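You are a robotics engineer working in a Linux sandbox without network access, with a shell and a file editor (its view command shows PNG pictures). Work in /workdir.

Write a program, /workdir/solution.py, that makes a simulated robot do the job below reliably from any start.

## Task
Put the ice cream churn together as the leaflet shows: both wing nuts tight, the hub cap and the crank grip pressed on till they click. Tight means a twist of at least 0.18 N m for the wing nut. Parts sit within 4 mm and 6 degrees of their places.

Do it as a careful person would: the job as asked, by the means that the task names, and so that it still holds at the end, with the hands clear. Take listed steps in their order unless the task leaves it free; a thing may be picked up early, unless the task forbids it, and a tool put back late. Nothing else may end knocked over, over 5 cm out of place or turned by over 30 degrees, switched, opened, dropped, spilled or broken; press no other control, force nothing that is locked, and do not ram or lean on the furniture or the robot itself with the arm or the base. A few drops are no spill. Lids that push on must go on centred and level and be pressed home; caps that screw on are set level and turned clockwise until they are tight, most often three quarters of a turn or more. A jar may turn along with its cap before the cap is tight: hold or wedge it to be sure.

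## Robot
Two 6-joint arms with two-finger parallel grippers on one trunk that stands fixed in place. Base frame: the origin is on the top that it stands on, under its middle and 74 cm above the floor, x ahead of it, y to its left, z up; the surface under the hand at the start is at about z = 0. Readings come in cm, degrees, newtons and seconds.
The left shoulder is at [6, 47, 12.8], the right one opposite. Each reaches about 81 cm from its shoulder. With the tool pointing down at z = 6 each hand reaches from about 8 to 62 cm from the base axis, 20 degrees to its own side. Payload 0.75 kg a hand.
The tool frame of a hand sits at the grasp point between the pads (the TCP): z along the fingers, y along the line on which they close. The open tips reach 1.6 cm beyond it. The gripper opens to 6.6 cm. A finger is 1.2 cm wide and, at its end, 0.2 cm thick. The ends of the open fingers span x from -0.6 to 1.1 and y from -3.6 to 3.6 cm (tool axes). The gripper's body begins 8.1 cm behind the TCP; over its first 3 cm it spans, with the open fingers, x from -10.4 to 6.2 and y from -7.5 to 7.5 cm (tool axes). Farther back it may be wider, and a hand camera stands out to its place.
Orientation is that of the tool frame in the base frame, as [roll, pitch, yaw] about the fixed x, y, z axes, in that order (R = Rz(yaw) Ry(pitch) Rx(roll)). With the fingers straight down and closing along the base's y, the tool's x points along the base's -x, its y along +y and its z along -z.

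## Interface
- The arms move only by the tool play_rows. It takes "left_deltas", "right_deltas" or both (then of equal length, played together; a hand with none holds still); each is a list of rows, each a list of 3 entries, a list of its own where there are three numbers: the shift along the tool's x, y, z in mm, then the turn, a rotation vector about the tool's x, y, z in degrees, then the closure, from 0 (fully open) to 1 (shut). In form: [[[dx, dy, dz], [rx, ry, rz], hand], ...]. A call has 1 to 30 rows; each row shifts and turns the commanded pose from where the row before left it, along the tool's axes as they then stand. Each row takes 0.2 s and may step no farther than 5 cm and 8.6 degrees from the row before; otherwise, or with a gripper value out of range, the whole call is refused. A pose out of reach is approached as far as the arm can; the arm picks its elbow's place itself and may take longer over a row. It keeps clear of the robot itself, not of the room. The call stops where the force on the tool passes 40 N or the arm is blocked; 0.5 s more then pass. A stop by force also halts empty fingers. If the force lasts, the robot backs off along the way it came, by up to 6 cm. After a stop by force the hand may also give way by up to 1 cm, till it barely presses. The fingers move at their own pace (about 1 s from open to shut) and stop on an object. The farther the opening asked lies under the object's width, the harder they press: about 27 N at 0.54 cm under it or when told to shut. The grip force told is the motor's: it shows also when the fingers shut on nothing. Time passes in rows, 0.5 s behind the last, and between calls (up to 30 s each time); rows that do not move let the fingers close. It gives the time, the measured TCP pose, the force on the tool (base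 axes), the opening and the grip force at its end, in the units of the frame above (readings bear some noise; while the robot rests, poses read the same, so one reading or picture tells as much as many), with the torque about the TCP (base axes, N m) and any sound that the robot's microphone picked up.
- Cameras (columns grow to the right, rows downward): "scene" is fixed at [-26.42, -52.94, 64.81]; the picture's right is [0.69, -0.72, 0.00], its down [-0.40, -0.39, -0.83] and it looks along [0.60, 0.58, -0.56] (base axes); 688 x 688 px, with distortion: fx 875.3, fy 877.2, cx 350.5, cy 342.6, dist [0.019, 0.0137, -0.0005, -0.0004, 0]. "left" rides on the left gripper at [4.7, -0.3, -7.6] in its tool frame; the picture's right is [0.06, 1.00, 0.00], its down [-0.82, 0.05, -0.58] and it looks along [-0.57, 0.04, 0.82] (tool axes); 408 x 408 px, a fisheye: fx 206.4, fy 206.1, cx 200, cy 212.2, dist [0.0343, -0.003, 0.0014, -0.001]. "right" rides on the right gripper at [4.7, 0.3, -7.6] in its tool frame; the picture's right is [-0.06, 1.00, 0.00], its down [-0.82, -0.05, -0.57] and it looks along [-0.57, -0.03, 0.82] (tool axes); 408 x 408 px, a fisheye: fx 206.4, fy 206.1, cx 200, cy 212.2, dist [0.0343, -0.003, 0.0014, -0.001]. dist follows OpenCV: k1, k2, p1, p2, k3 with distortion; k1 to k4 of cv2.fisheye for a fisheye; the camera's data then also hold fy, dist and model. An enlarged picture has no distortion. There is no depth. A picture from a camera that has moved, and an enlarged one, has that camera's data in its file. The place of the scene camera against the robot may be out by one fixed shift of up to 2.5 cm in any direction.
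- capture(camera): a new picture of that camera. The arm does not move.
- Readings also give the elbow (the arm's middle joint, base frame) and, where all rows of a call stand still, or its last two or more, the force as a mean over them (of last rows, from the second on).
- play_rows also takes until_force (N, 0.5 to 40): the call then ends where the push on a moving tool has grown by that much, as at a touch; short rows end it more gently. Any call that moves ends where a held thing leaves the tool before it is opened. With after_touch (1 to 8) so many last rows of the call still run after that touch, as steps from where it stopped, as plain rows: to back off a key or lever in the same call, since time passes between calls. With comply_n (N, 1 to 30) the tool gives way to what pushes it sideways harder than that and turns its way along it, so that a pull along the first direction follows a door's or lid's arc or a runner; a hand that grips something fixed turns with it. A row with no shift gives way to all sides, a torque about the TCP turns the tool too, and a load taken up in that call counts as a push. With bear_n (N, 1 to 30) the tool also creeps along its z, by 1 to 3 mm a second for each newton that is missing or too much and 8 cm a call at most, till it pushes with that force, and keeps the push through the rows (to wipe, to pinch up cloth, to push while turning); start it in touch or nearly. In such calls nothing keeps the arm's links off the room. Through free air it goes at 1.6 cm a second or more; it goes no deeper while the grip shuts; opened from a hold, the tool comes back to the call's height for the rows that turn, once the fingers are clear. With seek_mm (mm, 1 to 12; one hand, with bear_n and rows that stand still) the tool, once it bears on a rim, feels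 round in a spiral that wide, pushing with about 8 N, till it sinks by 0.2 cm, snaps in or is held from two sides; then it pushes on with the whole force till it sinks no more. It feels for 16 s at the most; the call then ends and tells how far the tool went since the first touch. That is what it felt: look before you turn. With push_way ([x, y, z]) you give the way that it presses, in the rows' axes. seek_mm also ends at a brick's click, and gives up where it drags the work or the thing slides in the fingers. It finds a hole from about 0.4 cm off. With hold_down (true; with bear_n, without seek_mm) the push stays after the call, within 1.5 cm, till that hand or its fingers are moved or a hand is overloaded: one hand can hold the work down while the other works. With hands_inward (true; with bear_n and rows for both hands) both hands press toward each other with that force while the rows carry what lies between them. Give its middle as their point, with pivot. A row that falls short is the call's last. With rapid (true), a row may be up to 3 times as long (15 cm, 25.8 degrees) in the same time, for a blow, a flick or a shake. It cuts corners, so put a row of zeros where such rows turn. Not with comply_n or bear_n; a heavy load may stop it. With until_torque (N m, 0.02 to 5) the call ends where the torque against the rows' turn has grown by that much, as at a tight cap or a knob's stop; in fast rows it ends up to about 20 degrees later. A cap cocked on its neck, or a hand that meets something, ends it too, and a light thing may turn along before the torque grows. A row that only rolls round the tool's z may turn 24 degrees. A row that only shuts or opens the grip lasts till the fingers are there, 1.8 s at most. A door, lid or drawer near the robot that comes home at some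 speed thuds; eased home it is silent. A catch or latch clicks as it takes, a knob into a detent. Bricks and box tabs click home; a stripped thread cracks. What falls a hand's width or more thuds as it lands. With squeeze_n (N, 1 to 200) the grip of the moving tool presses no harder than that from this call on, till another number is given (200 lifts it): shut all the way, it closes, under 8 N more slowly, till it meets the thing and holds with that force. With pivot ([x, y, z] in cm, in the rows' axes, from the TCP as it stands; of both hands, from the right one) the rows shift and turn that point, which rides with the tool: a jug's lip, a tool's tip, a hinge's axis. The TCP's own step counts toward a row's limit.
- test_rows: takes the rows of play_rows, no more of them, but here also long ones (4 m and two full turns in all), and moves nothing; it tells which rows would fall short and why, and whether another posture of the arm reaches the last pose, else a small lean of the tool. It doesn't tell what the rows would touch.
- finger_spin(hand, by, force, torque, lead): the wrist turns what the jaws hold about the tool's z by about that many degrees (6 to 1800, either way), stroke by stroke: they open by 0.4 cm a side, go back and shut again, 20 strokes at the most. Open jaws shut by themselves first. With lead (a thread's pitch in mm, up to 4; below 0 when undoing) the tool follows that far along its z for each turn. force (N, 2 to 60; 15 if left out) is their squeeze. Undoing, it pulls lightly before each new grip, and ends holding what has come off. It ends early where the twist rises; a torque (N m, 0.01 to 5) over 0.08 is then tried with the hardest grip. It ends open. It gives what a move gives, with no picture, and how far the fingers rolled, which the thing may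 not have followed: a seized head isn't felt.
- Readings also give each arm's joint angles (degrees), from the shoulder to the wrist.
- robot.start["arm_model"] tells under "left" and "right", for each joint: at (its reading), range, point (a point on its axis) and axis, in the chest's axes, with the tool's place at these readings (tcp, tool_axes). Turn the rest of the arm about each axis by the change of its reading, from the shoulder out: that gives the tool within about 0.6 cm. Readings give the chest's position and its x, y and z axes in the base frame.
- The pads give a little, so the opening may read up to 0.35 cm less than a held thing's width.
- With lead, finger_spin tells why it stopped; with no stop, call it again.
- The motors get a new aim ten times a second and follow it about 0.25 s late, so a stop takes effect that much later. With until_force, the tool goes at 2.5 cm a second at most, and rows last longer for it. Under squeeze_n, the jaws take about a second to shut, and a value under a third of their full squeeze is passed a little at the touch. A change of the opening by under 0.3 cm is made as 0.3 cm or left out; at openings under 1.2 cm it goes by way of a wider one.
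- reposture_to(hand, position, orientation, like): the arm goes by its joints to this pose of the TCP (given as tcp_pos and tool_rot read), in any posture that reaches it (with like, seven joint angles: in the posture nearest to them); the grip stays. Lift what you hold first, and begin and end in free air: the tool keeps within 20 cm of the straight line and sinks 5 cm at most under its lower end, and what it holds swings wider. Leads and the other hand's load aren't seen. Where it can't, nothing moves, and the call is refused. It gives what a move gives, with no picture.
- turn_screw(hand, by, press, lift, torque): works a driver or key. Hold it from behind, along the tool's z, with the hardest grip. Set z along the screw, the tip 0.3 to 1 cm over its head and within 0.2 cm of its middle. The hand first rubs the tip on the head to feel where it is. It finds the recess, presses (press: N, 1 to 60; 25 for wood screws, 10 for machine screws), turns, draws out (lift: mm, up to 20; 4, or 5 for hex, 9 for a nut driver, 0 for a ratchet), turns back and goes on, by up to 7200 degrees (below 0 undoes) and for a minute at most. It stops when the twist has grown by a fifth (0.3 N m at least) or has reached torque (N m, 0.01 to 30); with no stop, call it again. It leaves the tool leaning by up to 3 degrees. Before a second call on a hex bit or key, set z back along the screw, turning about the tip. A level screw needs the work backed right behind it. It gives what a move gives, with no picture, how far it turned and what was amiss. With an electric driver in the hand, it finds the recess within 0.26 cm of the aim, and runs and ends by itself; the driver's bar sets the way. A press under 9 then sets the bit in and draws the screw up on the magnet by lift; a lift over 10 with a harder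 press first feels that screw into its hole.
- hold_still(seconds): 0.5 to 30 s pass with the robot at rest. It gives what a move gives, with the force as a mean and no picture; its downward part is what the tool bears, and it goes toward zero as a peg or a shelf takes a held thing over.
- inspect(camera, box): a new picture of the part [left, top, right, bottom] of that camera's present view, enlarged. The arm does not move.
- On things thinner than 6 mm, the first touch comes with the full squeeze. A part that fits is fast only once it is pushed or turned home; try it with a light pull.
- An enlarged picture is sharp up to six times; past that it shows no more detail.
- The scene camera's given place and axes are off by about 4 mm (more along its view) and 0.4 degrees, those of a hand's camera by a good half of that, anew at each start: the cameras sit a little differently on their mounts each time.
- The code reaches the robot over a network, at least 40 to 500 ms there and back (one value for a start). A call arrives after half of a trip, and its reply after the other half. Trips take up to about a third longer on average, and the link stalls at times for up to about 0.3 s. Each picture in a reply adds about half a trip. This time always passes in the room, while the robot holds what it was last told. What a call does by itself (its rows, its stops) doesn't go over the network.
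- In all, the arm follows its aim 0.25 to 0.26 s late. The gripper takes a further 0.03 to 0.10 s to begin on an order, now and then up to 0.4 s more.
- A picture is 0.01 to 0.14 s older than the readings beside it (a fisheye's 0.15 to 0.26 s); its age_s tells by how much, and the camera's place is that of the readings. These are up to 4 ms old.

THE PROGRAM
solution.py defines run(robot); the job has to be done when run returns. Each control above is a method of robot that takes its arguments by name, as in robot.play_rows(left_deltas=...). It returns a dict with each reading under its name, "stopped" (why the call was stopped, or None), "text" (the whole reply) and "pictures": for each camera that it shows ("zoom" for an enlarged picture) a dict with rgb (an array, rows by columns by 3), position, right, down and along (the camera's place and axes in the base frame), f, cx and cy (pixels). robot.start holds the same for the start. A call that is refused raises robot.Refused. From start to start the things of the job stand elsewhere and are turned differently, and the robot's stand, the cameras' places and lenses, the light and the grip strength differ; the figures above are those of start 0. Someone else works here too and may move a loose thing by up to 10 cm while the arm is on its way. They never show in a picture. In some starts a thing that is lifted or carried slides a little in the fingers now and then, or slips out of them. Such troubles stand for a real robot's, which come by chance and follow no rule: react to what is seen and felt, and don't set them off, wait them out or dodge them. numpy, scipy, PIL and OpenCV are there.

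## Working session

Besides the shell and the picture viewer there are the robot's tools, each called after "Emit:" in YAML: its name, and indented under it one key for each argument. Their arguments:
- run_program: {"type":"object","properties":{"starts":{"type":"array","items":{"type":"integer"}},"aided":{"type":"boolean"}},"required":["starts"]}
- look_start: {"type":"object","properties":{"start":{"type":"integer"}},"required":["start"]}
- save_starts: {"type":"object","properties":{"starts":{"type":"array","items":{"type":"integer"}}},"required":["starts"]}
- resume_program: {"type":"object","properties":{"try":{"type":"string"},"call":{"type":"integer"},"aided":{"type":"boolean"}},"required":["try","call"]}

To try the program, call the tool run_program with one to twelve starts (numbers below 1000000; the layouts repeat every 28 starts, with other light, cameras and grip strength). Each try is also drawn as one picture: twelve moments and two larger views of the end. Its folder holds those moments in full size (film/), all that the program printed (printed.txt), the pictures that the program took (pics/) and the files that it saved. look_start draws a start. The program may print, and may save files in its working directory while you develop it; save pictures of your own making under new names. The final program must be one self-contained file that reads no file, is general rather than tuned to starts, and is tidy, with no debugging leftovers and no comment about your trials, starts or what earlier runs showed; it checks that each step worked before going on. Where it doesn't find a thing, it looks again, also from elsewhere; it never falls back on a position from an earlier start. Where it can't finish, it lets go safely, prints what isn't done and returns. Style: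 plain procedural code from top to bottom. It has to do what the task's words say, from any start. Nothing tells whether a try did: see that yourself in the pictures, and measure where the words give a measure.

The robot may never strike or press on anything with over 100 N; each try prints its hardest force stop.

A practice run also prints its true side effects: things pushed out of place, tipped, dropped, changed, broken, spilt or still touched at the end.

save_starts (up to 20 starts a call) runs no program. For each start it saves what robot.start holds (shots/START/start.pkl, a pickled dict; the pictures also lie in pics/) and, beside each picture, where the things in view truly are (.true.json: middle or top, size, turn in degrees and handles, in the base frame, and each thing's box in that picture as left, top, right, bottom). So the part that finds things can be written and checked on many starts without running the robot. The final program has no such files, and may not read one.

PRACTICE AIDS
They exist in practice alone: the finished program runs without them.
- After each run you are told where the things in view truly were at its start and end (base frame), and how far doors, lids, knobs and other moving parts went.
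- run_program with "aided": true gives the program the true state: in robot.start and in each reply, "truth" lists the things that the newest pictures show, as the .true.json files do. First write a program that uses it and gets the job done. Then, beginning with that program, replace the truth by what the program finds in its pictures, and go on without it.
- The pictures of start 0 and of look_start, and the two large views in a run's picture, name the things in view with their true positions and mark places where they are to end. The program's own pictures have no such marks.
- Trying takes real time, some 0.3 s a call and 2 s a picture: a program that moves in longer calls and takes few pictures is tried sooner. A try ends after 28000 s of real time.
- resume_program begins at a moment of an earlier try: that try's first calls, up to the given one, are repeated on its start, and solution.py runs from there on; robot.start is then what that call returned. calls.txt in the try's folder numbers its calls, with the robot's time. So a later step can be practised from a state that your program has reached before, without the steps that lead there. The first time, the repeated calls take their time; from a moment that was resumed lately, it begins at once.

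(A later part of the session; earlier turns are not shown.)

View /workdir/runs/036_start62/film.png

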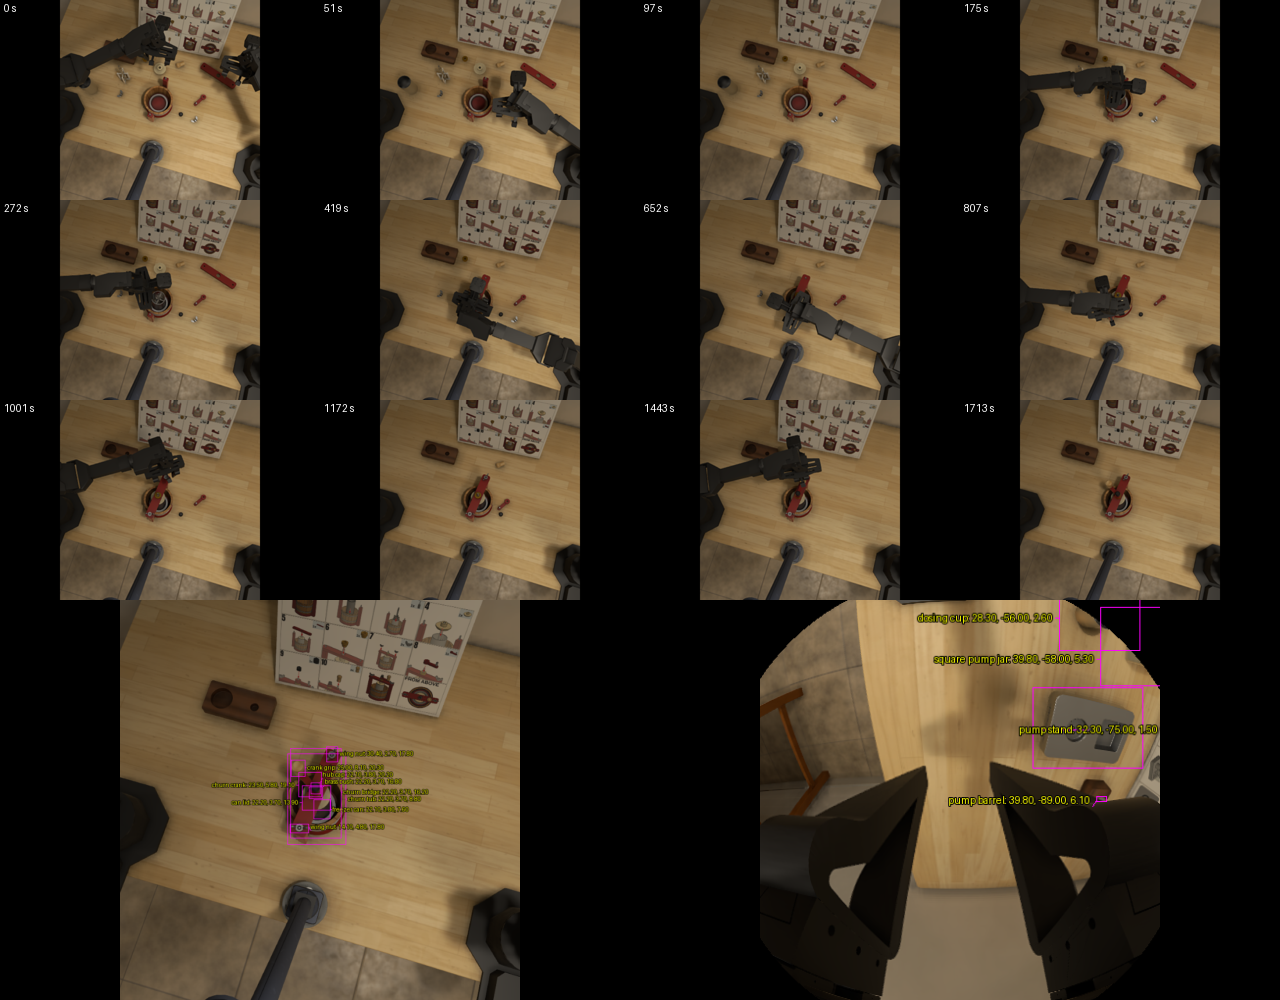

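```bash
cd /workdir; for s in 56 57 58 59 61 64 65 66; do echo == $s; grep -E "heard|press |touch at|pressed|trim|truth (crank|cap|grip)" runs/036_start$s/log.txt | awk '/touch at/{f=1} f' | cut -c1-110 | sed -e 's/play_rows stopped: None//' | grep -v "truth cap" | tail -22; done
```

```text
== 56
[830] touch at 0.020712010703174855
[831]    press 7 [-0.01  0.07 -0.01] [0.59, -2.33, 8.81]
[832]  ['heard: snap'] {}
[832]    press 11 [ 0.02  0.04 -0.14] [-0.65, 1.8, 15.15]
[839] pressed True [ 0.02 -0.02 -0.04] [ 0.08  0.09 19.26]
[839]    truth crank [17.7, 1.3, 19.2] yaw -101.0 tilt 2 | belief-truth [-0.04  0.05  0.01] yaw -101 tilt 2.4
[874]    truth grip [17.2, -1.4, 20.5] yaw -150.0 tilt 2 | belief-truth [0.02 0.02 0.01] yaw 34 tilt 2.2
[893] touch at 0.22465808148505673
[894]    press 7 [ 0.   -0.08 -0.16] [0.77, 2.07, 1.54]
[895]    press 11 [ 0.11 -0.23 -0.51] [0.46, 1.26, 5.49]
[896]    press 15 [ 0.15 -0.08 -0.55] [-1.52, -7.93, 13.79]
[897]    press 19 [ 0.18 -0.16 -0.63] [1.9, 1.49, 15.25]
[898]  ['heard: pop, snap'] {}
[898]    press 23 [ 0.14 -0.12 -0.76] [-1.29, -10.32, 20.46]
[905] pressed True [-0.04  0.05  0.12] [-4.92 -0.06 18.26]
[905]    truth grip [17.4, -1.5, 20.3] yaw -145.0 tilt 6 | belief-truth [-0.06  0.05 -0.  ] yaw 31 tilt 6.0
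[905]    truth crank [17.8, 1.3, 19.1] yaw -99.0 tilt 6 | belief-truth [-0.03  0.   -0.03] yaw -99 tilt 5.4
[905] trim 2.125723289523568
[905]    truth grip [17.4, -1.5, 20.3] yaw -145.0 tilt 6 | belief-truth [-0.06  0.05 -0.  ] yaw 31 tilt 6.0
== 57
[821] touch at -0.02748944178865642
[822]    press 7 [ 0.04  0.11 -0.02] [1.87, -3.27, 12.03]
[823]    press 11 [ 0.08  0.03 -0.03] [-3.38, 4.01, 15.18]
[824]    press 15 [ 0.01  0.12 -0.03] [1.7, -3.49, 15.17]
[825]  ['heard: snap'] {}
[825]    press 19 [ 0.05  0.04 -0.14] [-4.32, 5.39, 19.58]
[832] pressed True [-0.05  0.06 -0.05] [ 0.03  0.1  19.25]
[832]    truth crank [31.3, 12.6, 19.2] yaw 76.0 tilt 2 | belief-truth [-0.04  0.01 -0.06] yaw 77 tilt 2.6
[868]    truth grip [32.0, 15.3, 20.7] yaw -106.0 tilt 1 | belief-truth [-0.13  0.02 -0.09] yaw 77 tilt 1.8
[889] touch at -0.19581097796503855
[890]    press 7 [ 0.12  0.23 -0.18] [2.21, -1.89, 10.28]
[891]    press 11 [ 0.3   0.19 -0.33] [-1.81, 3.9, 14.39]
[892]    press 15 [ 0.12  0.3  -0.28] [2.75, -1.0, 15.37]
[893]  ['heard: snap, pop'] {}
[893]    press 19 [ 0.22  0.28 -0.53] [-1.76, 5.85, 19.07]
[894]  ['heard: snap'] {}
[900] pressed True [0.01 0.02 0.14] [ 5.01 -0.09 18.45]
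[900]    truth grip [32.2, 15.2, 20.5] yaw -110.0 tilt 2 | belief-truth [-0.15  0.01  0.01] yaw 77 tilt 2.1
[900]    truth crank [31.4, 12.6, 19.1] yaw 74.0 tilt 2 | belief-truth [-0.07 -0.01  0.02] yaw 74 tilt 2.0
[900] trim -2.183460133807385
[900]    truth grip [32.2, 15.2, 20.5] yaw -110.0 tilt 2 | belief-truth [-0.15  0.01  0.01] yaw 77 tilt 2.1
== 58
[903] touch at 0.06033012708119756
[904]    press 7 [ 0.    0.01 -0.  ] [0.62, 0.13, 12.62]
[905]    press 11 [ 0.   -0.01 -0.01] [-1.8, 3.72, 14.09]
[906]    press 15 [-0.   -0.01 -0.02] [-2.0, 3.66, 16.5]
[907]  ['heard: snap'] {}
[907]    press 19 [ 0.01  0.02 -0.12] [-0.51, 2.32, 25.57]
[914] pressed True [ 0.   -0.02 -0.03] [ 0.04  0.09 19.27]
[914]    truth crank [25.0, 28.0, 19.2] yaw 93.0 tilt 2 | belief-truth [-0.04 -0.07  0.03] yaw 93 tilt 1.1
[959]    truth grip [25.2, 30.7, 20.5] yaw 100.0 tilt 3 | belief-truth [-0.19 -0.09 -0.07] yaw 93 tilt 1.7
[979] touch at -0.24626731858371542
[980]    press 7 [ 0.02  0.07 -0.07] [0.7, 0.74, 8.77]
[981]    press 11 [ 0.08  0.14 -0.16] [0.74, 2.7, 15.0]
[982]  ['heard: snap'] {}
[982]    press 15 [ 0.07  0.14 -0.21] [0.16, 4.69, 15.94]
[989] pressed True [-0.02 -0.01 -0.03] [ 5.06 -0.36 18.41]
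[989]    truth grip [25.4, 30.7, 20.5] yaw 98.0 tilt 3 | belief-truth [-0.07 -0.02 -0.04] yaw 93 tilt 3.3
[989]    truth crank [25.2, 28.0, 19.1] yaw 87.0 tilt 3 | belief-truth [ 0.   -0.03  0.12] yaw 87 tilt 1.9
[989] trim -5.233860496880108
[1009]    truth crank [25.0, 28.0, 19.1] yaw 92.0 tilt 3 | belief-truth [-0.28  0.04  0.07] yaw 92 tilt 2.4
[1009] trim -0.37905887648216946
[1009]    truth grip [24.9, 30.7, 20.5] yaw 103.0 tilt 3 | belief-truth [-0.05 -0.01 -0.03] yaw 99 tilt 3.2
== 59
[920] touch at 0.16219247353530264
[921]    press 7 [-0.08  0.11 -0.05] [3.47, -5.6, 9.51]
[922]  ['heard: snap'] {}
[922]    press 11 [-0.05 -0.   -0.16] [-0.85, 3.72, 11.26]
[929] pressed True [-0.01  0.02 -0.04] [ 0.01 -0.04 19.26]
[929]    truth crank [30.3, -1.6, 19.2] yaw -81.0 tilt 2 | belief-truth [-0.12  0.06 -0.02] yaw -81 tilt 2.0
[970]    truth grip [30.7, -4.4, 20.4] yaw -63.0 tilt 4 | belief-truth [-0.06  0.09  0.01] yaw -66 tilt 2.3
[990] touch at -0.041803155883599175
[991]    press 7 [-0.01 -0.21 -0.18] [0.32, -0.25, 1.77]
[992]    press 11 [ 0.16 -0.11 -0.39] [-1.48, -7.0, 9.16]
[993]    press 15 [ 0.14 -0.13 -0.42] [1.91, -0.46, 13.58]
[994]  ['heard: snap'] {}
[994]    press 19 [ 0.15 -0.2  -0.52] [1.91, -1.34, 15.24]
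[1001] pressed True [-0.02 -0.02  0.12] [-5.02 -0.18 18.4 ]
[1001]    truth grip [30.8, -4.3, 20.5] yaw -68.0 tilt 3 | belief-truth [-0.1   0.04 -0.05] yaw -65 tilt 3.2
[1001]    truth crank [30.3, -1.6, 19.1] yaw -80.0 tilt 3 | belief-truth [-0.06  0.03  0.01] yaw -80 tilt 2.9
[1001] trim 2.122677067452012
[1001]    truth grip [30.8, -4.3, 20.5] yaw -68.0 tilt 3 | belief-truth [-0.1   0.04 -0.05] yaw -65 tilt 3.2
== 61
[837] touch at 0.031157038150166017
[838]    press 7 [-0.04 -0.04 -0.03] [0.85, 0.75, 9.64]
[839]    press 11 [ 0.   -0.01 -0.05] [-2.27, -2.68, 13.4]
[840]  ['heard: snap'] {}
[840]    press 15 [-0.04 -0.08 -0.13] [1.83, 1.26, 17.8]
[847] pressed True [-0.01  0.01 -0.07] [-0.08  0.13 19.23]
[847]    truth crank [32.4, -16.7, 19.2] yaw 99.0 tilt 2 | belief-truth [-0.02  0.06 -0.03] yaw 100 tilt 2.1
[889]    truth grip [31.8, -14.0, 20.5] yaw 158.0 tilt 3 | belief-truth [ 0.15  0.08 -0.06] yaw 176 tilt 2.2
[908] touch at -0.07567171514044091
[909]    press 7 [-0.24  0.12 -0.24] [1.01, 3.31, 5.38]
[910]  ['heard: snap'] {}
[910]    press 11 [-0.26  0.29 -0.44] [-2.19, 1.55, 10.6]
[917] pressed True [-0.02 -0.01  0.26] [ 4.91  0.19 18.46]
[917]    truth grip [31.8, -14.1, 20.6] yaw 157.0 tilt 2 | belief-truth [-0.02  0.04 -0.08] yaw 177 tilt 2.0
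[917]    truth crank [32.3, -16.7, 19.2] yaw 101.0 tilt 2 | belief-truth [ 0.03  0.01 -0.12] yaw 102 tilt 3.7
[917] trim 1.2105769741319254
[917]    truth grip [31.8, -14.1, 20.6] yaw 157.0 tilt 2 | belief-truth [-0.02  0.04 -0.08] yaw 177 tilt 2.0
== 64
[923]    press 7 [-0.02 -0.01 -0.01] [2.31, 3.72, 10.45]
[924]    press 11 [-0.01  0.04 -0.02] [-0.42, -1.8, 14.59]
[925]    press 15 [-0.05  0.02 -0.02] [2.45, 2.45, 14.31]
[926]    press 19 [-0.08 -0.07 -0.03] [2.06, 2.89, 16.39]
[927]  ['heard: snap'] {}
[927]    press 23 [-0.05 -0.04 -0.1 ] [-0.24, -2.84, 25.18]
[934] pressed True [-0.04  0.04 -0.06] [ 0.11  0.   19.24]
[934]    truth crank [26.6, -3.7, 19.2] yaw 92.0 tilt 2 | belief-truth [-0.03 -0.01 -0.03] yaw 92 tilt 2.0
[1000]    truth grip [26.5, -1.0, 20.7] yaw -114.0 tilt 2 | belief-truth [-0.03  0.06 -0.05] yaw 47 tilt 1.8
[1018] touch at -0.2705518618325655
[1019]    press 7 [-0.21  0.   -0.08] [1.41, 4.0, 8.14]
[1020]    press 11 [-0.23  0.09 -0.17] [0.17, 1.66, 13.12]
[1021]  ['heard: snap, pop'] {}
[1021]    press 15 [-0.36  0.23 -0.37] [-0.36, 2.61, 16.33]
[1022]  ['heard: snap'] {}
[1028] pressed True [-0.01 -0.28  0.01] [ 5.07  0.56 18.42]
[1028]    truth grip [26.1, -1.1, 20.5] yaw -116.0 tilt 3 | belief-truth [ 0.01  0.07 -0.03] yaw 46 tilt 2.8
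[1028]    truth crank [26.4, -3.8, 19.1] yaw 97.0 tilt 3 | belief-truth [-0.03  0.31  0.1 ] yaw 99 tilt 2.1
[1028] trim 8.9893293969018
[1047]    truth crank [26.6, -3.8, 19.2] yaw 91.0 tilt 2 | belief-truth [0.25 0.43 0.03] yaw 89 tilt 2.7
[1047] trim -0.8794921990093367
[1047]    truth grip [26.6, -1.1, 20.6] yaw -122.0 tilt 2 | belief-truth [ 0.01 -0.02 -0.1 ] yaw 39 tilt 2.0
== 65
[818] touch at 0.16963716558064235
[819]    press 7 [ 0.08  0.06 -0.01] [-0.62, 0.47, 1.11]
[820]    press 11 [ 0.09 -0.03 -0.16] [-1.54, 7.42, 11.76]
[821]    press 15 [ 0.05  0.08 -0.16] [1.04, -3.73, 13.41]
[822]  ['heard: snap'] {}
[822]    press 19 [ 0.08 -0.04 -0.24] [-1.57, 6.95, 18.76]
[829] pressed True [-0.06 -0.07 -0.01] [-0.13  0.11 19.29]
[829]    truth crank [16.6, 0.1, 19.3] yaw -86.0 tilt 1 | belief-truth [-0.07 -0.05  0.01] yaw -86 tilt 1.4
[902]    truth grip [16.8, -2.6, 21.1] yaw 126.0 tilt 1 | belief-truth [-0.05 -0.15  0.01] yaw -71 tilt 1.0
[924] touch at -0.45964080394903206
[925]    press 7 [-0.   -0.31 -0.19] [0.77, 3.08, 9.49]
[926]  ['heard: snap'] {}
[926]    press 11 [ 0.05 -0.24 -0.32] [-1.7, -6.73, 12.82]
[933] pressed True [-0.03 -0.01  0.09] [-5.15  0.28 18.42]
[933]    truth grip [16.9, -2.6, 20.5] yaw 125.0 tilt 3 | belief-truth [-0.11 -0.1  -0.05] yaw -71 tilt 3.5
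[933]    truth crank [16.6, 0.1, 19.1] yaw -85.0 tilt 3 | belief-truth [-0.02 -0.09  0.08] yaw -85 tilt 3.6
[933] trim -1.468654682731427
[933]    truth grip [16.9, -2.6, 20.5] yaw 125.0 tilt 3 | belief-truth [-0.11 -0.1  -0.05] yaw -71 tilt 3.5
== 66
[898] touch at 0.09337371467668376
[899]    press 7 [-0.02 -0.04 -0.  ] [0.45, 1.28, 7.24]
[900]    press 11 [ 0.03 -0.02 -0.04] [-3.19, -3.45, 14.38]
[901]  ['heard: snap'] {}
[901]    press 15 [ 0.08  0.02 -0.14] [-3.82, -4.16, 17.68]
[908] pressed True [ 0.05 -0.03 -0.05] [ 0.02 -0.04 19.25]
[908]    truth crank [38.6, -7.7, 19.2] yaw 24.0 tilt 2 | belief-truth [ 0.05 -0.06 -0.13] yaw 25 tilt 1.7
[977]    truth grip [41.1, -6.5, 20.6] yaw -140.0 tilt 2 | belief-truth [ 0.06  0.01 -0.06] yaw 25 tilt 0.9
[995] touch at -0.017470493426500866
[996]    press 7 [ 0.03 -0.05 -0.08] [3.16, 3.03, 5.0]
[997]    press 11 [-0.01 -0.1  -0.11] [3.61, 2.08, 7.75]
[998]  ['heard: snap'] {}
[998]    press 15 [ 0.2   0.07 -0.44] [0.37, -1.21, 15.14]
[1005] pressed True [-0.02  0.1   0.13] [-5.    0.06 18.46]
[1005]    truth grip [41.0, -6.6, 20.5] yaw -138.0 tilt 2 | belief-truth [ 0.04  0.02 -0.  ] yaw 26 tilt 2.4
[1005]    truth crank [38.5, -7.7, 19.2] yaw 24.0 tilt 2 | belief-truth [ 0.09  0.01 -0.06] yaw 22 tilt 2.7
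[1005] trim -3.271726497898908
[1026]    truth crank [38.5, -7.7, 19.1] yaw 26.0 tilt 3 | belief-truth [-0.04 -0.07  0.05] yaw 25 tilt 2.5
[1026] trim -0.11002172058385945
[1026]    truth grip [40.9, -6.5, 20.5] yaw -137.0 tilt 3 | belief-truth [ 0.08 -0.02 -0.05] yaw 28 tilt 2.8
```

```bash
cd /workdir; grep -h heard runs/036_start5[6-9]/log.txt | cut -c1-80 | sed 's/play_rows stopped: None//' | tr '\n' ' '; echo; grep -B1 -E "recognise.* can" runs/036_start63/log.txt | cut -c1-120;  grep -A1 -E "recognise.* can" runs/036_start63/log.txt | grep pic | tr '\n' ' '; echo; grep -E "recognise.* can|Setback|plan can|truth can" runs/036_start64/log.txt | cut -c1-170; sed -n 1,192p parts/b_models.py
```

```text
[832]  ['heard: snap'] {} [898]  ['heard: pop, snap'] {} [825]  ['heard: snap'] {} [893]  ['heard: snap, pop'] {} [894]  ['heard: snap'] {} [907]  ['heard: snap'] {} [982]  ['heard: snap'] {} [922]  ['heard: snap'] {} [994]  ['heard: snap'] {} 
[44]   pic 26 right camera f206 tub 0.66 bridge 0.54 block 0.77 crank 0.59
[45]   recognise right camera [ 32.12 -42.24   3.41] can 0.00
--
[66]   pic 33 left camera f206 tub 0.75 bridge 0.76 block 0.78
[67]   recognise left camera [14.44 19.26  4.52] can 0.00
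--
[74]   pic 36 right camera f206 bridge 0.73
[75]   recognise right camera [ 36.05 -52.69   3.32] can 0.00
--
[78]   pic 38 right camera f206 bridge 0.64
[79]   recognise right camera [ 40.04 -71.62   3.63] can 0.00
--
[83]   pic 40 left camera f206 tub 0.57 block 0.78 crank 0.71
[84]   recognise left camera [55.89 39.82  3.51] can 0.63
[45]   pic 27 [67]   pic 34 [75]   pic 37 [79]   pic 39 [84]   pic 41 
[25]   recognise scene [31.99 63.35  2.93] can 0.73
[70]    truth can [17.7, 30.4, 5.8] yaw 61.0 tilt 0 | belief-truth [13.77 32.94 -2.86] yaw -11 tilt 90.0
[70] plan can left tilt 52 None
Setback with the can: the can is not as it was.
[81]   recognise scene [32.   63.26  2.98] can 0.76
[81] plan can left tilt 52 None
Setback with the can: the can is not as it was.
[93]   recognise scene [31.1  63.45  2.71] can 0.72
[93] plan can left tilt 52 None
Setback with the can: the can is not as it was.
[105]   recognise scene [31.63 63.34  3.13] can 0.71
[105] plan can left tilt 52 None
Setback with the can: the can is not as it was.
[117]   recognise scene [31.96 63.27  2.85] can 0.66
[117] plan can left tilt -54 None
Setback with the can: the can is not as it was.
[130]   recognise left camera [17.93 30.54  5.49] can 0.65
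[130] plan can left tilt 20 None
[174]    truth can [26.6, -6.3, 7.6] yaw 64.0 tilt 0 | belief-truth [0.14 0.13 0.16] yaw -60 tilt 0.2
[181]    truth can [26.6, -6.3, 7.6] yaw 64.0 tilt 0 | belief-truth [0.   0.12 0.12] yaw -60 tilt 0.2


# ---------------------------------------------------------------- meshes, for the edges that a camera sees

def circle(r, x=0.0, n=32):
    t = np.arange(n) * 2 * np.pi / n
    return r * (1 + (np.pi / n) ** 2 / 3) * np.stack([np.cos(t), np.sin(t)], 1) + [x, 0]


def slab(hx, hy, r=0.0, x=0.0, y=0.0):
    """The outline of a rectangle of these half sizes, with corners of radius r."""
    n = 6 if r else 1
    t = np.concatenate([np.linspace(0, np.pi / 2, n) + i * np.pi / 2 for i in range(4)])
    corners = np.repeat([[1, 1], [-1, 1], [-1, -1], [1, -1]], n, 0) * [hx - r, hy - r]
    return corners + r * np.stack([np.cos(t), np.sin(t)], 1) + [x, y]


def level(outline, z):
    return np.column_stack([outline, np.full(len(outline), z)])


def loft(rings, hides=True):
    """A skin over rings of points. Each edge names its two points and its two faces."""
    rings = np.array(rings, float)
    a = np.arange(rings.shape[0] * rings.shape[1]).reshape(rings.shape[:2])
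    b = np.roll(a, -1, 1)
    faces = np.stack([a[:-1], b[:-1], b[1:], a[1:]], -1).reshape(-1, 4)
    edges = np.vstack([np.stack([a[1:-1], b[1:-1], a[:-2], a[1:-1]], -1).reshape(-1, 4),
                       np.stack([a[:-1], a[1:], a[:-1], np.roll(a[:-1], 1, 1)], -1).reshape(-1, 4)])
    return dict(points=rings.reshape(-1, 3), faces=faces, edges=edges, hides=np.full(len(faces), hides))


def capped(rings):
    ends = [ring.mean(0) + (ring - ring.mean(0)) * 1e-3 for ring in (rings[0], rings[-1])]
    return loft([ends[0], *rings, ends[1]])


def lathe(*profile, x=0.0, n=32):
    return loft([level(circle(max(r, 1e-3), x, n), z) for r, z in profile])


def prism(outline, z0, z1):
    return capped([level(outline, z0), level(outline, z1)])


def hole(outline, z0, z1):
    wider = outline + (outline - outline.mean(0)) * 0.05
    return loft([level(wider, z1), level(outline, z1), level(outline, z0), level(wider, z0)], hides=False)


def moved(piece, T):
    return dict(piece, points=apply(T, piece['points']))


def mesh(*pieces):
    first_point = np.cumsum([0] + [len(p['points']) for p in pieces])
    first_face = np.cumsum([0] + [len(p['faces']) for p in pieces])
    V = np.vstack([p['points'] for p in pieces])
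    F = np.vstack([p['faces'] + i for p, i in zip(pieces, first_point)])
    E = np.vstack([p['edges'] + [i, i, j, j] for p, i, j in zip(pieces, first_point, first_face)])
    N = unit(1e6 * np.cross(V[F[:, 2]] - V[F[:, 0]], V[F[:, 3]] - V[F[:, 1]]))
    middle = (V.min(0) + V.max(0)) / 2
    return dict(points=V, faces=F, edges=E, normals=N, offsets=(N * V[F].mean(1)).sum(1),
                hides=np.concatenate([p['hides'] for p in pieces]), sharp=(N[E[:, 2]] * N[E[:, 3]]).sum(1) < 0.91,
                middle=middle, radius=norm(V - middle).max())


# ---------------------------------------------------------------- the parts; each has its origin under its axis

STUD_X, STUD_TOP, CRANK_THROW, LEAFLET_SLOPE = 8.2, 17.56, 5.0, 60.0
WING = np.array([(0.74, 0.17), (1.19, 0.32), (1.78, 1.11), (1.77, 1.69), (1.49, 1.93), (1.12, 1.78), (0.68, 0.98)])
PADDLE = (prism(slab(0.355, 0.2, x=2.175), 0, 9.07), prism(slab(0.71, 0.2, x=1.11), 0, 0.78),
          prism(slab(0.71, 0.2, x=1.11), 8.1, 8.9))
MESHES = {
    'tub': mesh(lathe((0, 0.1), (6.58, 0.1), (6.58, 1.05), (5.72, 1.05), (5.86, 2.78), (5.89, 2.78), (5.97, 3.78),
                      (5.94, 3.78), (6.24, 7.6), (6.27, 7.6), (6.35, 8.6), (6.32, 8.6), (6.4, 9.68), (5.52, 9.68),
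                      (4.8, 1.05), (0, 1.05), n=48),
                lathe((4.32, 1.2), (4.32, 3.12), (3.5, 3.12), (3.1, 1.9), (3.1, 1.2)),
                *[prism(slab(0.88, 1.05, 0.2, x), 0.3, 15.38) for x in (STUD_X, -STUD_X)],
                *[lathe((0.3, 15.38), (0.3, 17.41), (0.18, STUD_TOP), (0, STUD_TOP), x=x, n=16) for x in (STUD_X, -STUD_X)]),
    'can': mesh(lathe((0, 0), (2.945, 0), (2.945, 11.52), (2.71, 11.52), (2.71, 0.3), (0, 0.3), n=48)),
    'dasher': mesh(lathe((0, 0), (0.5, 0), (0.5, 15.48), (0, 15.48), n=24), prism(slab(0.34, 0.34), 15.48, 16.85),
                   lathe((0.3, 16.85), (0.3, 17.85), (0.22, 17.95), (0, 17.95), n=16),
                   *[moved(piece, rz(a)) for piece in PADDLE for a in (0, 90, 180, 270)]),
    'lid': mesh(lathe((0.54, 0.1), (0.54, 0), (2.52, 0), (2.52, 0.6), (3.0, 0.6), (3.0, 0.91), (1.2, 0.91), (1.2, 2.19),
                      (0.54, 2.19), (0.54, 0.1), n=40)),
    'bridge': mesh(prism(slab(9.585, 1.683, 0.81), 0, 1.08), hole(circle(1.0), 0, 1.08),
                   *[hole(circle(0.365, x, 24), 0, 1.08) for x in (STUD_X, -STUD_X)]),
    'bush': mesh(lathe((0.6, 0.1), (0.6, 0), (0.91, 0), (0.91, 1.0), (1.342, 1.0), (1.342, 2.01), (0.6, 2.01), (0.6, 0.1))),
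    'nut': mesh(lathe((0.41, 0.1), (0.41, 0), (0.78, 0), (0.78, 1.0), (0.41, 1.0), (0.41, 0.1)),
                *[moved(prism(WING, -0.19, 0.19), rz(a) @ rx(90)) for a in (0, 180)]),
    'crank': mesh(lathe((0, 0), (1.187, 0), (1.187, 1.35), (0, 1.35)), hole(slab(0.376, 0.376), 0, 1.35),
                  prism(slab(2.86, 0.72, 0.719, 2.86), 0, 0.7),
                  lathe((0.4, 0.7), (0.4, 2.66), (0.32, 2.74), (0, 2.74), x=CRANK_THROW, n=24)),
    'cap': mesh(lathe((0, 0.9), (0.34, 0.9), (0.34, 0), (0.942, 0), (0.942, 1.39), (0.6, 1.69), (0, 1.69))),
    'grip': mesh(lathe((0, 1.5), (0.42, 1.5), (0.42, 0), (1.05, 0), (1.055, 2.12), (1.3, 3.0), (1.2, 3.7), (0.7, 4.1), (0, 4.1))),
    'block': mesh(prism(slab(8.5, 4.0, 0.3), 0, 2.4)),
    'leaflet': mesh(moved(prism(slab(21, 15.0, y=15.0), -0.3, 0), rx(LEAFLET_SLOPE))),
}

# The room that each takes up, as rounded boxes: x of the middle, half length, half width, corner radius, bottom, top.
BOXES = {
    'tub': [(0, 6.5, 6.5, 6.5, 0, 9.7), *[(x, 0.9, 1.05, 0.2, 0, 15.4) for x in (STUD_X, -STUD_X)],
            *[(x, 0.3, 0.3, 0.3, 15.4, STUD_TOP) for x in (STUD_X, -STUD_X)]],
    'can': [(0, 2.95, 2.95, 2.95, 0, 11.55)],
    'dasher': [(0, 2.55, 2.55, 2.55, 0, 9.1), (0, 0.5, 0.5, 0.5, 9.1, 17.95)],
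    'lid': [(0, 3, 3, 3, 0, 0.91), (0, 1.2, 1.2, 1.2, 0.91, 2.2)],
    'bridge': [(0, 9.6, 1.7, 0.8, 0, 1.08)],
    'bush': [(0, 1.35, 1.35, 1.35, 0, 2.0)],
    'nut': [(0, 0.78, 0.78, 0.78, 0, 1.0), (0, 1.78, 0.2, 0.1, 0.5, 1.93)],
    'crank': [(0, 1.19, 1.19, 1.19, 0, 1.35), (2.86, 2.86, 0.72, 0.7, 0, 0.7), (CRANK_THROW, 0.4, 0.4, 0.4, 0.7, 2.75)],
    'cap': [(0, 0.95, 0.95, 0.95, 0, 1.7)],
    'grip': [(0, 1.05, 1.05, 1.05, 0, 2.3), (0, 1.3, 1.3, 1.3, 2.3, 4.1)],
    'block': [(0, 8.5, 4.0, 0.3, 0, 2.4)],
}
ROUND = ('can', 'lid', 'bush', 'cap', 'grip')
# The turn about its axis after which each looks the same.
SYMMETRY = {'tub': 180, 'block': 180, 'leaflet': 360, 'dasher': 90, 'bridge': 180, 'nut': 180, 'crank': 360, **dict.fromkeys(ROUND, 15)}
# The tilts about its x axis at which each can rest, the upright one first.
RESTING_TILTS = {'tub': (0,), 'block': (0,), 'leaflet': (0,), 'can': (0, 90), 'dasher': (0, 90), 'lid': (0, 180), 'bridge': (0,),
                 'bush': (0, 90, 180), 'nut': (0, 90, 122, 180), 'crank': (0,), 'cap': (0, 90, 180), 'grip': (0, 85)}


def kind(name):
    return name.split()[-1]


def on_its_side(T):
    return abs(T[2, 2]) < 0.7


def on_table(name, T):
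    """The pose, raised or lowered until the part touches the table."""
    return shift(0, 0, -apply(T, MESHES[kind(name)]['points'])[:, 2].min()) @ T


RESTS = {name: [on_table(name, rx(tilt) @ shift(-MESHES[name]['middle'])) for tilt in tilts]
         for name, tilts in RESTING_TILTS.items()}


# ---------------------------------------------------------------- the hands

# Sections of a finger in the tool's frame: z, its span in x, and its span in y beyond half the opening.
FINGER = np.array([(-7.4, -2.6, 1.9, 0.55, 3.2), (-5.4, -2.5, 2.5, 0.45, 3.5), (-4.1, -2.1, 2.8, 0.4, 3.5),
                   (-3.2, -1.65, 1.86, 0.38, 2.18), (-1.4, -0.98, 1.5, 0.18, 1.35), (1.6, -0.14, 0.9, 0.0, 0.02)])
# Balls (x, y, z, radius) that cover the rail, the camera, its unused twin mount and the wrist; and the mast.
HAND_BALLS = np.array([(x, y, -9.4, 2.0) for x in (-1.2, 1.2) for y in np.linspace(-6, 6, 7)]
                      + [(5.1, 0, -8.6, 1.6), (3.4, 0, -10.2, 1.6), (-9.2, 1, -11.2, 3.3), (-9.2, -1, -11.2, 3.3),
                         (-5, 0, -12, 2.5), (0, 0, -12.8, 3.6), (0, 0, -16.5, 3.9), (0, 0, -20, 4.6)])
MAST_BALLS = np.array([(-0.22 * z, 0, z, 5.3 if z < 8 else 2.8) for z in np.arange(1.0, 70, 3)])
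CAMERA_MOUNT = {'left': shift(4.717, -0.285, -7.548) @ turn([-28.072, -26.426, 83.634]),
                'right': shift(4.694, 0.29, -7.531) @ turn([-26.864, -28.53, 90.214])}


def finger_rings(opening, side, sections=FINGER, fat=0.0):
    return [level(slab((x1 - x0) / 2 + fat, (y1 - y0) / 2 + fat, 0, (x0 + x1) / 2, side * (opening + y0 + y1) / 2), z)
            for z, x0, x1, y0, y1 in sections]


def finger_mesh(opening, fat=0.0):
    return mesh(*[capped(finger_rings(opening, side, fat=fat)) for side in (1, -1)])


def fingertip_mesh(opening):
    return mesh(*[loft(finger_rings(opening, side, FINGER[-3:])) for side in (1, -1)],
                *[capped(finger_rings(opening, side, FINGER[[-1, -1]] + [[-0.02, 0, 0, 0, 0], [0] * 5])) for side in (1, -1)])


def finger_points(opening):
    heights = (1.6, 1.1, 0.5, -0.3, -1.4, -2.4, -3.4, -4.5, -5.6, -6.6)
    sections = np.array([np.interp(heights, FINGER[:, 0], column) for column in FINGER.T]).T
    corners = np.array([ring for side in (1, -1) for ring in finger_rings(opening, side, sections)])
    return level(np.concatenate([corners, (corners + np.roll(corners, 1, 1)) / 2]).reshape(-1, 3), 0)


def hand_balls(opening):
    return np.vstack([finger_points(opening), HAND_BALLS])


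def arm_balls(hand, q):
    """Balls along the upper arm and the forearm, in the base frame."""
    _, shoulder, elbow, wrist = [F[..., None, :3, 3] for F in links(hand, q)[:4]]
    t = np.linspace(0, 1, 8)[:-1, None]
    middles = np.concatenate([shoulder + (elbow - shoulder) * t, elbow + (wrist - elbow) * t], -2)
    radii = np.array([5, 4.5, 4.5, 5, 5.5, 6.5, 7, 6.5, 5, 4.3, 4.3, 4, 3.7, 3.7])[:, None]
    return np.concatenate([middles, np.broadcast_to(radii, middles.shape[:-1] + (1,))], -1)


def carried(T, balls):
    """The balls, moved by a pose or by each of a stack of poses."""
    middles = balls[:, :3] @ np.swapaxes(T[..., :3, :3], -1, -2) + T[..., None, :3, 3]
    return np.concatenate([middles, np.broadcast_to(balls[:, 3:], middles.shape[:-1] + (1,))], -1)
```

```bash
cd /workdir; cat parts/d_belief.py; cat dev/common.py; cat dev/m.py
```

```text
# ---------------------------------------------------------------- what is believed about the room

# Each frame has a pose in its parent frame and six rows of the filter's square root for that pose's error.
PARTS = ('can', 'dasher', 'lid', 'bridge', 'bush', 'first nut', 'second nut', 'crank', 'cap', 'grip')
THINGS = ('tub', 'block', 'leaflet') + PARTS
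FRAMES = ('scene',) + tuple(hand + end for hand in HANDS for end in (' stand', '', ' camera', ' fingers')) + THINGS
ROWS = {name: slice(6 * i, 6 * i + 6) for i, name in enumerate(FRAMES)}
JOINT_ROWS = {hand: slice(6 * len(FRAMES) + 12 * i, 6 * len(FRAMES) + 12 * i + 12) for i, hand in enumerate(HANDS)}
root = np.zeros((6 * len(FRAMES) + 24,) * 2)
frames, arms, last_places = {}, {}, {}
MATCH = 0.52


def weight_share(hand, q):
    """How much of its greatest load each joint bears from the arm's own weight."""
    F, twists = links(hand, q), joint_twists(hand, q)
    load = np.zeros(6)
    for point, mass, joints in ((F[2][:3, 3], 0.5, 2), (F[3][:3, 3], 0.6, 3), (apply(F[5], (0, 0, -11)), 0.4, 6)):
        load[:joints] -= mass * deg(twists[:3].T + np.cross(twists[3:].T, point))[:joints, 2]
    return load / (1, 70, 33, 3.6, 3.6, 1)


def joint_error_map(hand, q):
    """A joint's true angle differs from its reading by an offset and by its give under the arm's weight."""
    return np.hstack([np.eye(6), np.diag(weight_share(hand, q))])


def locate(name):
    """A frame's pose in the room, and its error as a twist for each of the filter's independent variables."""
    if name is None:
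        return np.eye(4), np.zeros((6, len(root)))
    T, J = locate(frames[name]['parent'])
    if name in HANDS:
        errors = joint_error_map(name, arms[name]['joints'])
        q = arms[name]['joints'] + errors @ arms[name]['errors']
        J = J + adjoint(T) @ joint_twists(name, q) @ errors @ root[JOINT_ROWS[name]]
        T = T @ forward(name, q)
    T = T @ frames[name]['pose']
    return T, J + adjoint(T) @ root[ROWS[name]]


def place_of(name):
    return locate(name)[0]


def doubt(name, other):
    """The greatest standard error of where one frame lies from another."""
    (T, J), (_, other_J) = locate(name), locate(other)
    return np.linalg.norm((adjoint(inv(T)) @ (J - other_J))[:3], 2)


def loosen(name, length, angle, about_pose=np.eye(4)):
    """Allows for a shift and a turn of these sizes that may have happened unseen."""
    extra = np.zeros((len(root), 6))
    extra[ROWS[name]] = spread(about_pose, length, angle)
    root[:] = np.linalg.qr(np.hstack([root, extra]).T, 'r').T


def assume(name, parent, T, length, angle, about_pose=np.eye(4)):
    frames[name] = dict(parent=parent, pose=T)
    root[ROWS[name]] = 0
    loosen(name, length, angle, about_pose)


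def assume_resting(name, T, length, angle):
    """The thing rests on the table at about this pose; on its side it may have rolled."""
    middle = MESHES[kind(name)]['middle']
    assume(name, None, T, (length, length, 0.03), (0.3, 0.3, angle), inv(T) @ shift(apply(T, middle)))
    if on_its_side(T):
        loosen(name, 0, (1.5, 1.5, 12 if kind(name) == 'nut' else 0))


def attach(name, parent):
    """From now on the frame goes along with another one."""
    (T, J), (parent_T, parent_J) = locate(name), locate(parent)
    frames[name] = dict(parent=parent, pose=inv(parent_T) @ T)
    root[ROWS[name]] = adjoint(inv(T)) @ (J - parent_J)


def forget(name):
    last_places[name] = place_of(name)
    del frames[name]


def relabel(name, symmetry):
    """Describes a symmetrical part by another of its equal frames."""
    frames[name]['pose'] = frames[name]['pose'] @ symmetry
    root[ROWS[name]] = adjoint(inv(symmetry)) @ root[ROWS[name]]


def correct(step):
    for name, frame in frames.items():
        frame['pose'] = frame['pose'] @ twist(step[ROWS[name]])
    for hand in HANDS:
        arms[hand]['errors'] = arms[hand]['errors'] + step[JOINT_ROWS[hand]]


def take_joints(hand, q):
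    """Notes new joint readings. The arm's small unmodelled error changes as it travels."""
    arm = arms[hand]
    arm['joints'] = q
    travel = norm(q - arm['joints_when_seen'])
    if travel > 0.3:
        kept = np.exp(-travel / 50)
        frames[hand]['pose'] = between(np.eye(4), frames[hand]['pose'], [kept])[0]
        root[ROWS[hand]] *= kept
        loosen(hand, 0.06 * np.sqrt(1 - kept ** 2), 0.14 * np.sqrt(1 - kept ** 2), shift(0, 0, -8))
        arm['joints_when_seen'] = q


def begin_belief(start):
    frames.clear()
    last_places.clear()
    root[:] = 0
    for hand in HANDS:
        T = read_pose(start, hand)
        q = inverse(hand, T)
        arms[hand] = dict(joints=q, joints_when_seen=q, errors=np.zeros(12), opening=start[hand + '_gripper_width'],
                          given_mount=inv(T) @ given_pose(start['pictures'][hand]), lens=start['pictures'][hand])
        root[JOINT_ROWS[hand], JOINT_ROWS[hand]] = np.diag([2.5] * 6 + [0.8] * 6)
    assume('scene', None, given_pose(start['pictures']['scene']), 1.2, 0.4)
    frames['scene']['lens'] = start['pictures']['scene']
    for hand in HANDS:
        assume(hand + ' stand', None, np.eye(4), 0.6, 0.3, shift(SHOULDER[hand]))
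        assume(hand, hand + ' stand', np.eye(4), 0.06, 0.14, shift(0, 0, -8))
        assume(hand + ' camera', hand, CAMERA_MOUNT[hand], (0.17, 0.17, 0.3), 0.3)
        assume(hand + ' fingers', hand, np.eye(4), 0.02, 0.1)


def shape_of(name):
    return fingertip_mesh(arms[name.split()[0]]['opening']) if kind(name) == 'fingers' else MESHES[kind(name)]


def blockers_in(camera, name):
    """The meshes and balls, in the camera's frame, that may hide the named thing."""
    view = inv(place_of(camera))
    meshes = [(shape_of(other), view @ place_of(other)) for other in THINGS if other in frames and other != name]
    balls = [np.zeros((0, 4))]
    for hand in HANDS:
        T = view @ place_of(hand)
        if name != hand + ' fingers':
            meshes.append((finger_mesh(arms[hand]['opening'], 0.07), T))
        if camera != hand + ' camera':
            balls += [carried(T, HAND_BALLS), carried(view, arm_balls(hand, arms[hand]['joints']))]
    return meshes, np.vstack(balls + [carried(view, MAST_BALLS)])


def snapshot():
    return root.copy(), {name: dict(frame) for name, frame in frames.items()}, [arms[hand]['errors'] for hand in HANDS]


def go_back(saved):
    root[:] = saved[0]
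    frames.clear()
    frames.update({name: dict(frame) for name, frame in saved[1].items()})
    for hand, errors in zip(HANDS, saved[2]):
        arms[hand]['errors'] = errors


def measure(picture, name, enough=MATCH, slack=None):
    """Fits a thing to a picture and, if it matches, learns from that. Gives the share of its edges that were met, or
    None where too little of it shows. With slack (the arguments of loosen) it allows for more than was expected."""
    shape, camera, saved = shape_of(name), picture['camera'], snapshot()
    if slack:
        loosen(*slack)
    for last in (False, False, True):
        (T, J), (C, camera_J) = locate(name), locate(camera)
        T, B = inv(C) @ T, adjoint(inv(C)) @ (J - camera_J)
        blockers = blockers_in(camera, name)
        P, D = outline(picture, shape, T, *blockers, most=120)
        score = None
        if len(P) < 16 or (doubt(name, camera) > 1 and in_view(picture, apply(T, shape['points'])).mean() < 0.75):
            break
        middle, size = apply(T, P.mean(0)), np.ptp(P, axis=0).max()
        blur = 0.008 + 0.25 * norm(middle) / picture['f']
        tipping = 0.1 + deg(blur / size)
        unsure = np.column_stack([spread(T @ shift(P.mean(0)), blur, (tipping, tipping, 4 if kind(name) in ROUND else tipping)),
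                                  np.r_[middle * blur / size, 0, 0, 0]])
        A = np.linalg.cholesky(B @ B.T + unsure @ unsure.T)
        y, information, score = fine_fit(picture, shape, T, A, blockers, *rough_fit(picture, T, A, P, D))
        if score is None or norm(y) > 5:
            score = score and min(score, 0.3)
            break
        gain = np.linalg.solve(A, B).T
        step = root @ gain @ y
        done = last or max(norm(step[rows][:3]) + 15 * norm(step[rows][3:]) for rows in ROWS.values()) < 1.5
        if score < enough * (1 if done else 0.8):
            break
        correct(step)
        if done:
            root[:] = root @ np.linalg.cholesky(np.eye(len(root)) - gain @ (np.eye(6) - inv(information)) @ gain.T)
            return score
    go_back(saved)
    return score


def find_turn(picture, name):
    """Turns the belief of a part about its axis to where its outline matches an enlarged picture best."""
    def match(R):
        P, D = outline(picture, shape_of(name), T @ R, *blockers, most=80)
        return slide(picture, *edge_pixels(picture, T @ R, P, D), 5, shrink).max() if len(P) > 12 else 0

    if picture is not None and kind(name) not in ROUND:
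        T, blockers = inv(place_of(picture['camera'])) @ place_of(name), blockers_in(picture['camera'], name)
        shrink = int(np.clip(picture['f'] / norm(T[:3, 3]) * shape_of(name)['radius'] / 25, 1, 8))
        relabel(name, max(rz(np.arange(0, SYMMETRY[kind(name)], 7.5)), key=match))
def aided_find(robot):
    for h in HANDS:
        study(dict(robot.start['pictures'][h], camera=h + ' camera'), [h + ' fingers'])
    for h in HANDS:
        C = shift(SHOULDER[h] * (1, 1, 0)) @ rz(83 if h == 'left' else -83)
    th = list(robot.start['truth'])
    for t in json.load(open('/workdir/dev/layouts.json'))[str(int(os.getcwd().split('start')[-1].split('_')[0]) % 28)]:
        if not any(t['name'] == u['name'] and norm(np.array(t['centre']) - u['centre']) < 3 for u in th): th.append(t)
    nuts = ['first nut', 'second nut']; cand = {}
    for t in th:
        if t['name'] in FULL:
            k = FULL[t['name']]; n = nuts.pop(0) if k == 'nut' else k
            cand[n] = truth_poses(t); rest(n, cand[n][0], 0.3, 1)
    pics = [dict(robot.start['pictures']['scene'], camera='scene')] + [dict(robot.start['pictures'][h], camera=h + ' camera') for h in HANDS]
    for p in pics: study(p, ['tub', 'block'])
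    for h in HANDS: park(robot, h)
    study(shoot(robot, 'scene'), ['tub', 'block', 'bridge'])
    for n, Ts in cand.items():
        if len(Ts) > 1:
            pic = shoot(robot, 'scene', middle_of(n), 5); sc = []
            for T in Ts:
                frames[n]['pose'] = T; sc.append((measure(pic, n, 2) or 0) if pic else 0)
                if pic:
                    V = inv(place_of('scene')) @ T; P, D = outline(pic, shape_of(n), V); A = spread(V, 0.15, 2)
                    sc[-1] = fine_fit(pic, shape_of(n), V, A, (), *rough_fit(pic, V, A, P, D))[2] or 0
            say(n, 'hyp', np.array(sc)); rest(n, Ts[int(np.argmax(sc))], 0.15, 2)
rest=assume_resting
real_run=run
def run(robot):
    sys.stdout = open('log.txt', 'w', buffering=1)
    robot = Spy(robot)
    try:
        if CFG.get('resume'):
            restore(CFG['resume'])
        main(robot)
    except Exception:
        traceback.print_exc(file=sys.stdout)
    checkpoint('end'); sys.stdout=sys.__stdout__; print(''.join(l for l in open('log.txt') if not l.startswith('['))[-1500:])
import sys,glob; sys.path.insert(0,'/workdir'); import mont
run=sorted(glob.glob('/workdir/runs/'+sys.argv[1]+'*'))[-1] if sys.argv[1]!='-' else sorted(glob.glob('/workdir/runs/*'))[-1]
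fs=[f'{run}/looks/{int(a):03d}.jpg' for a in sys.argv[4:]]
mont.mont(fs,'/workdir/pics/a.png',int(sys.argv[2]),int(sys.argv[3]))
```

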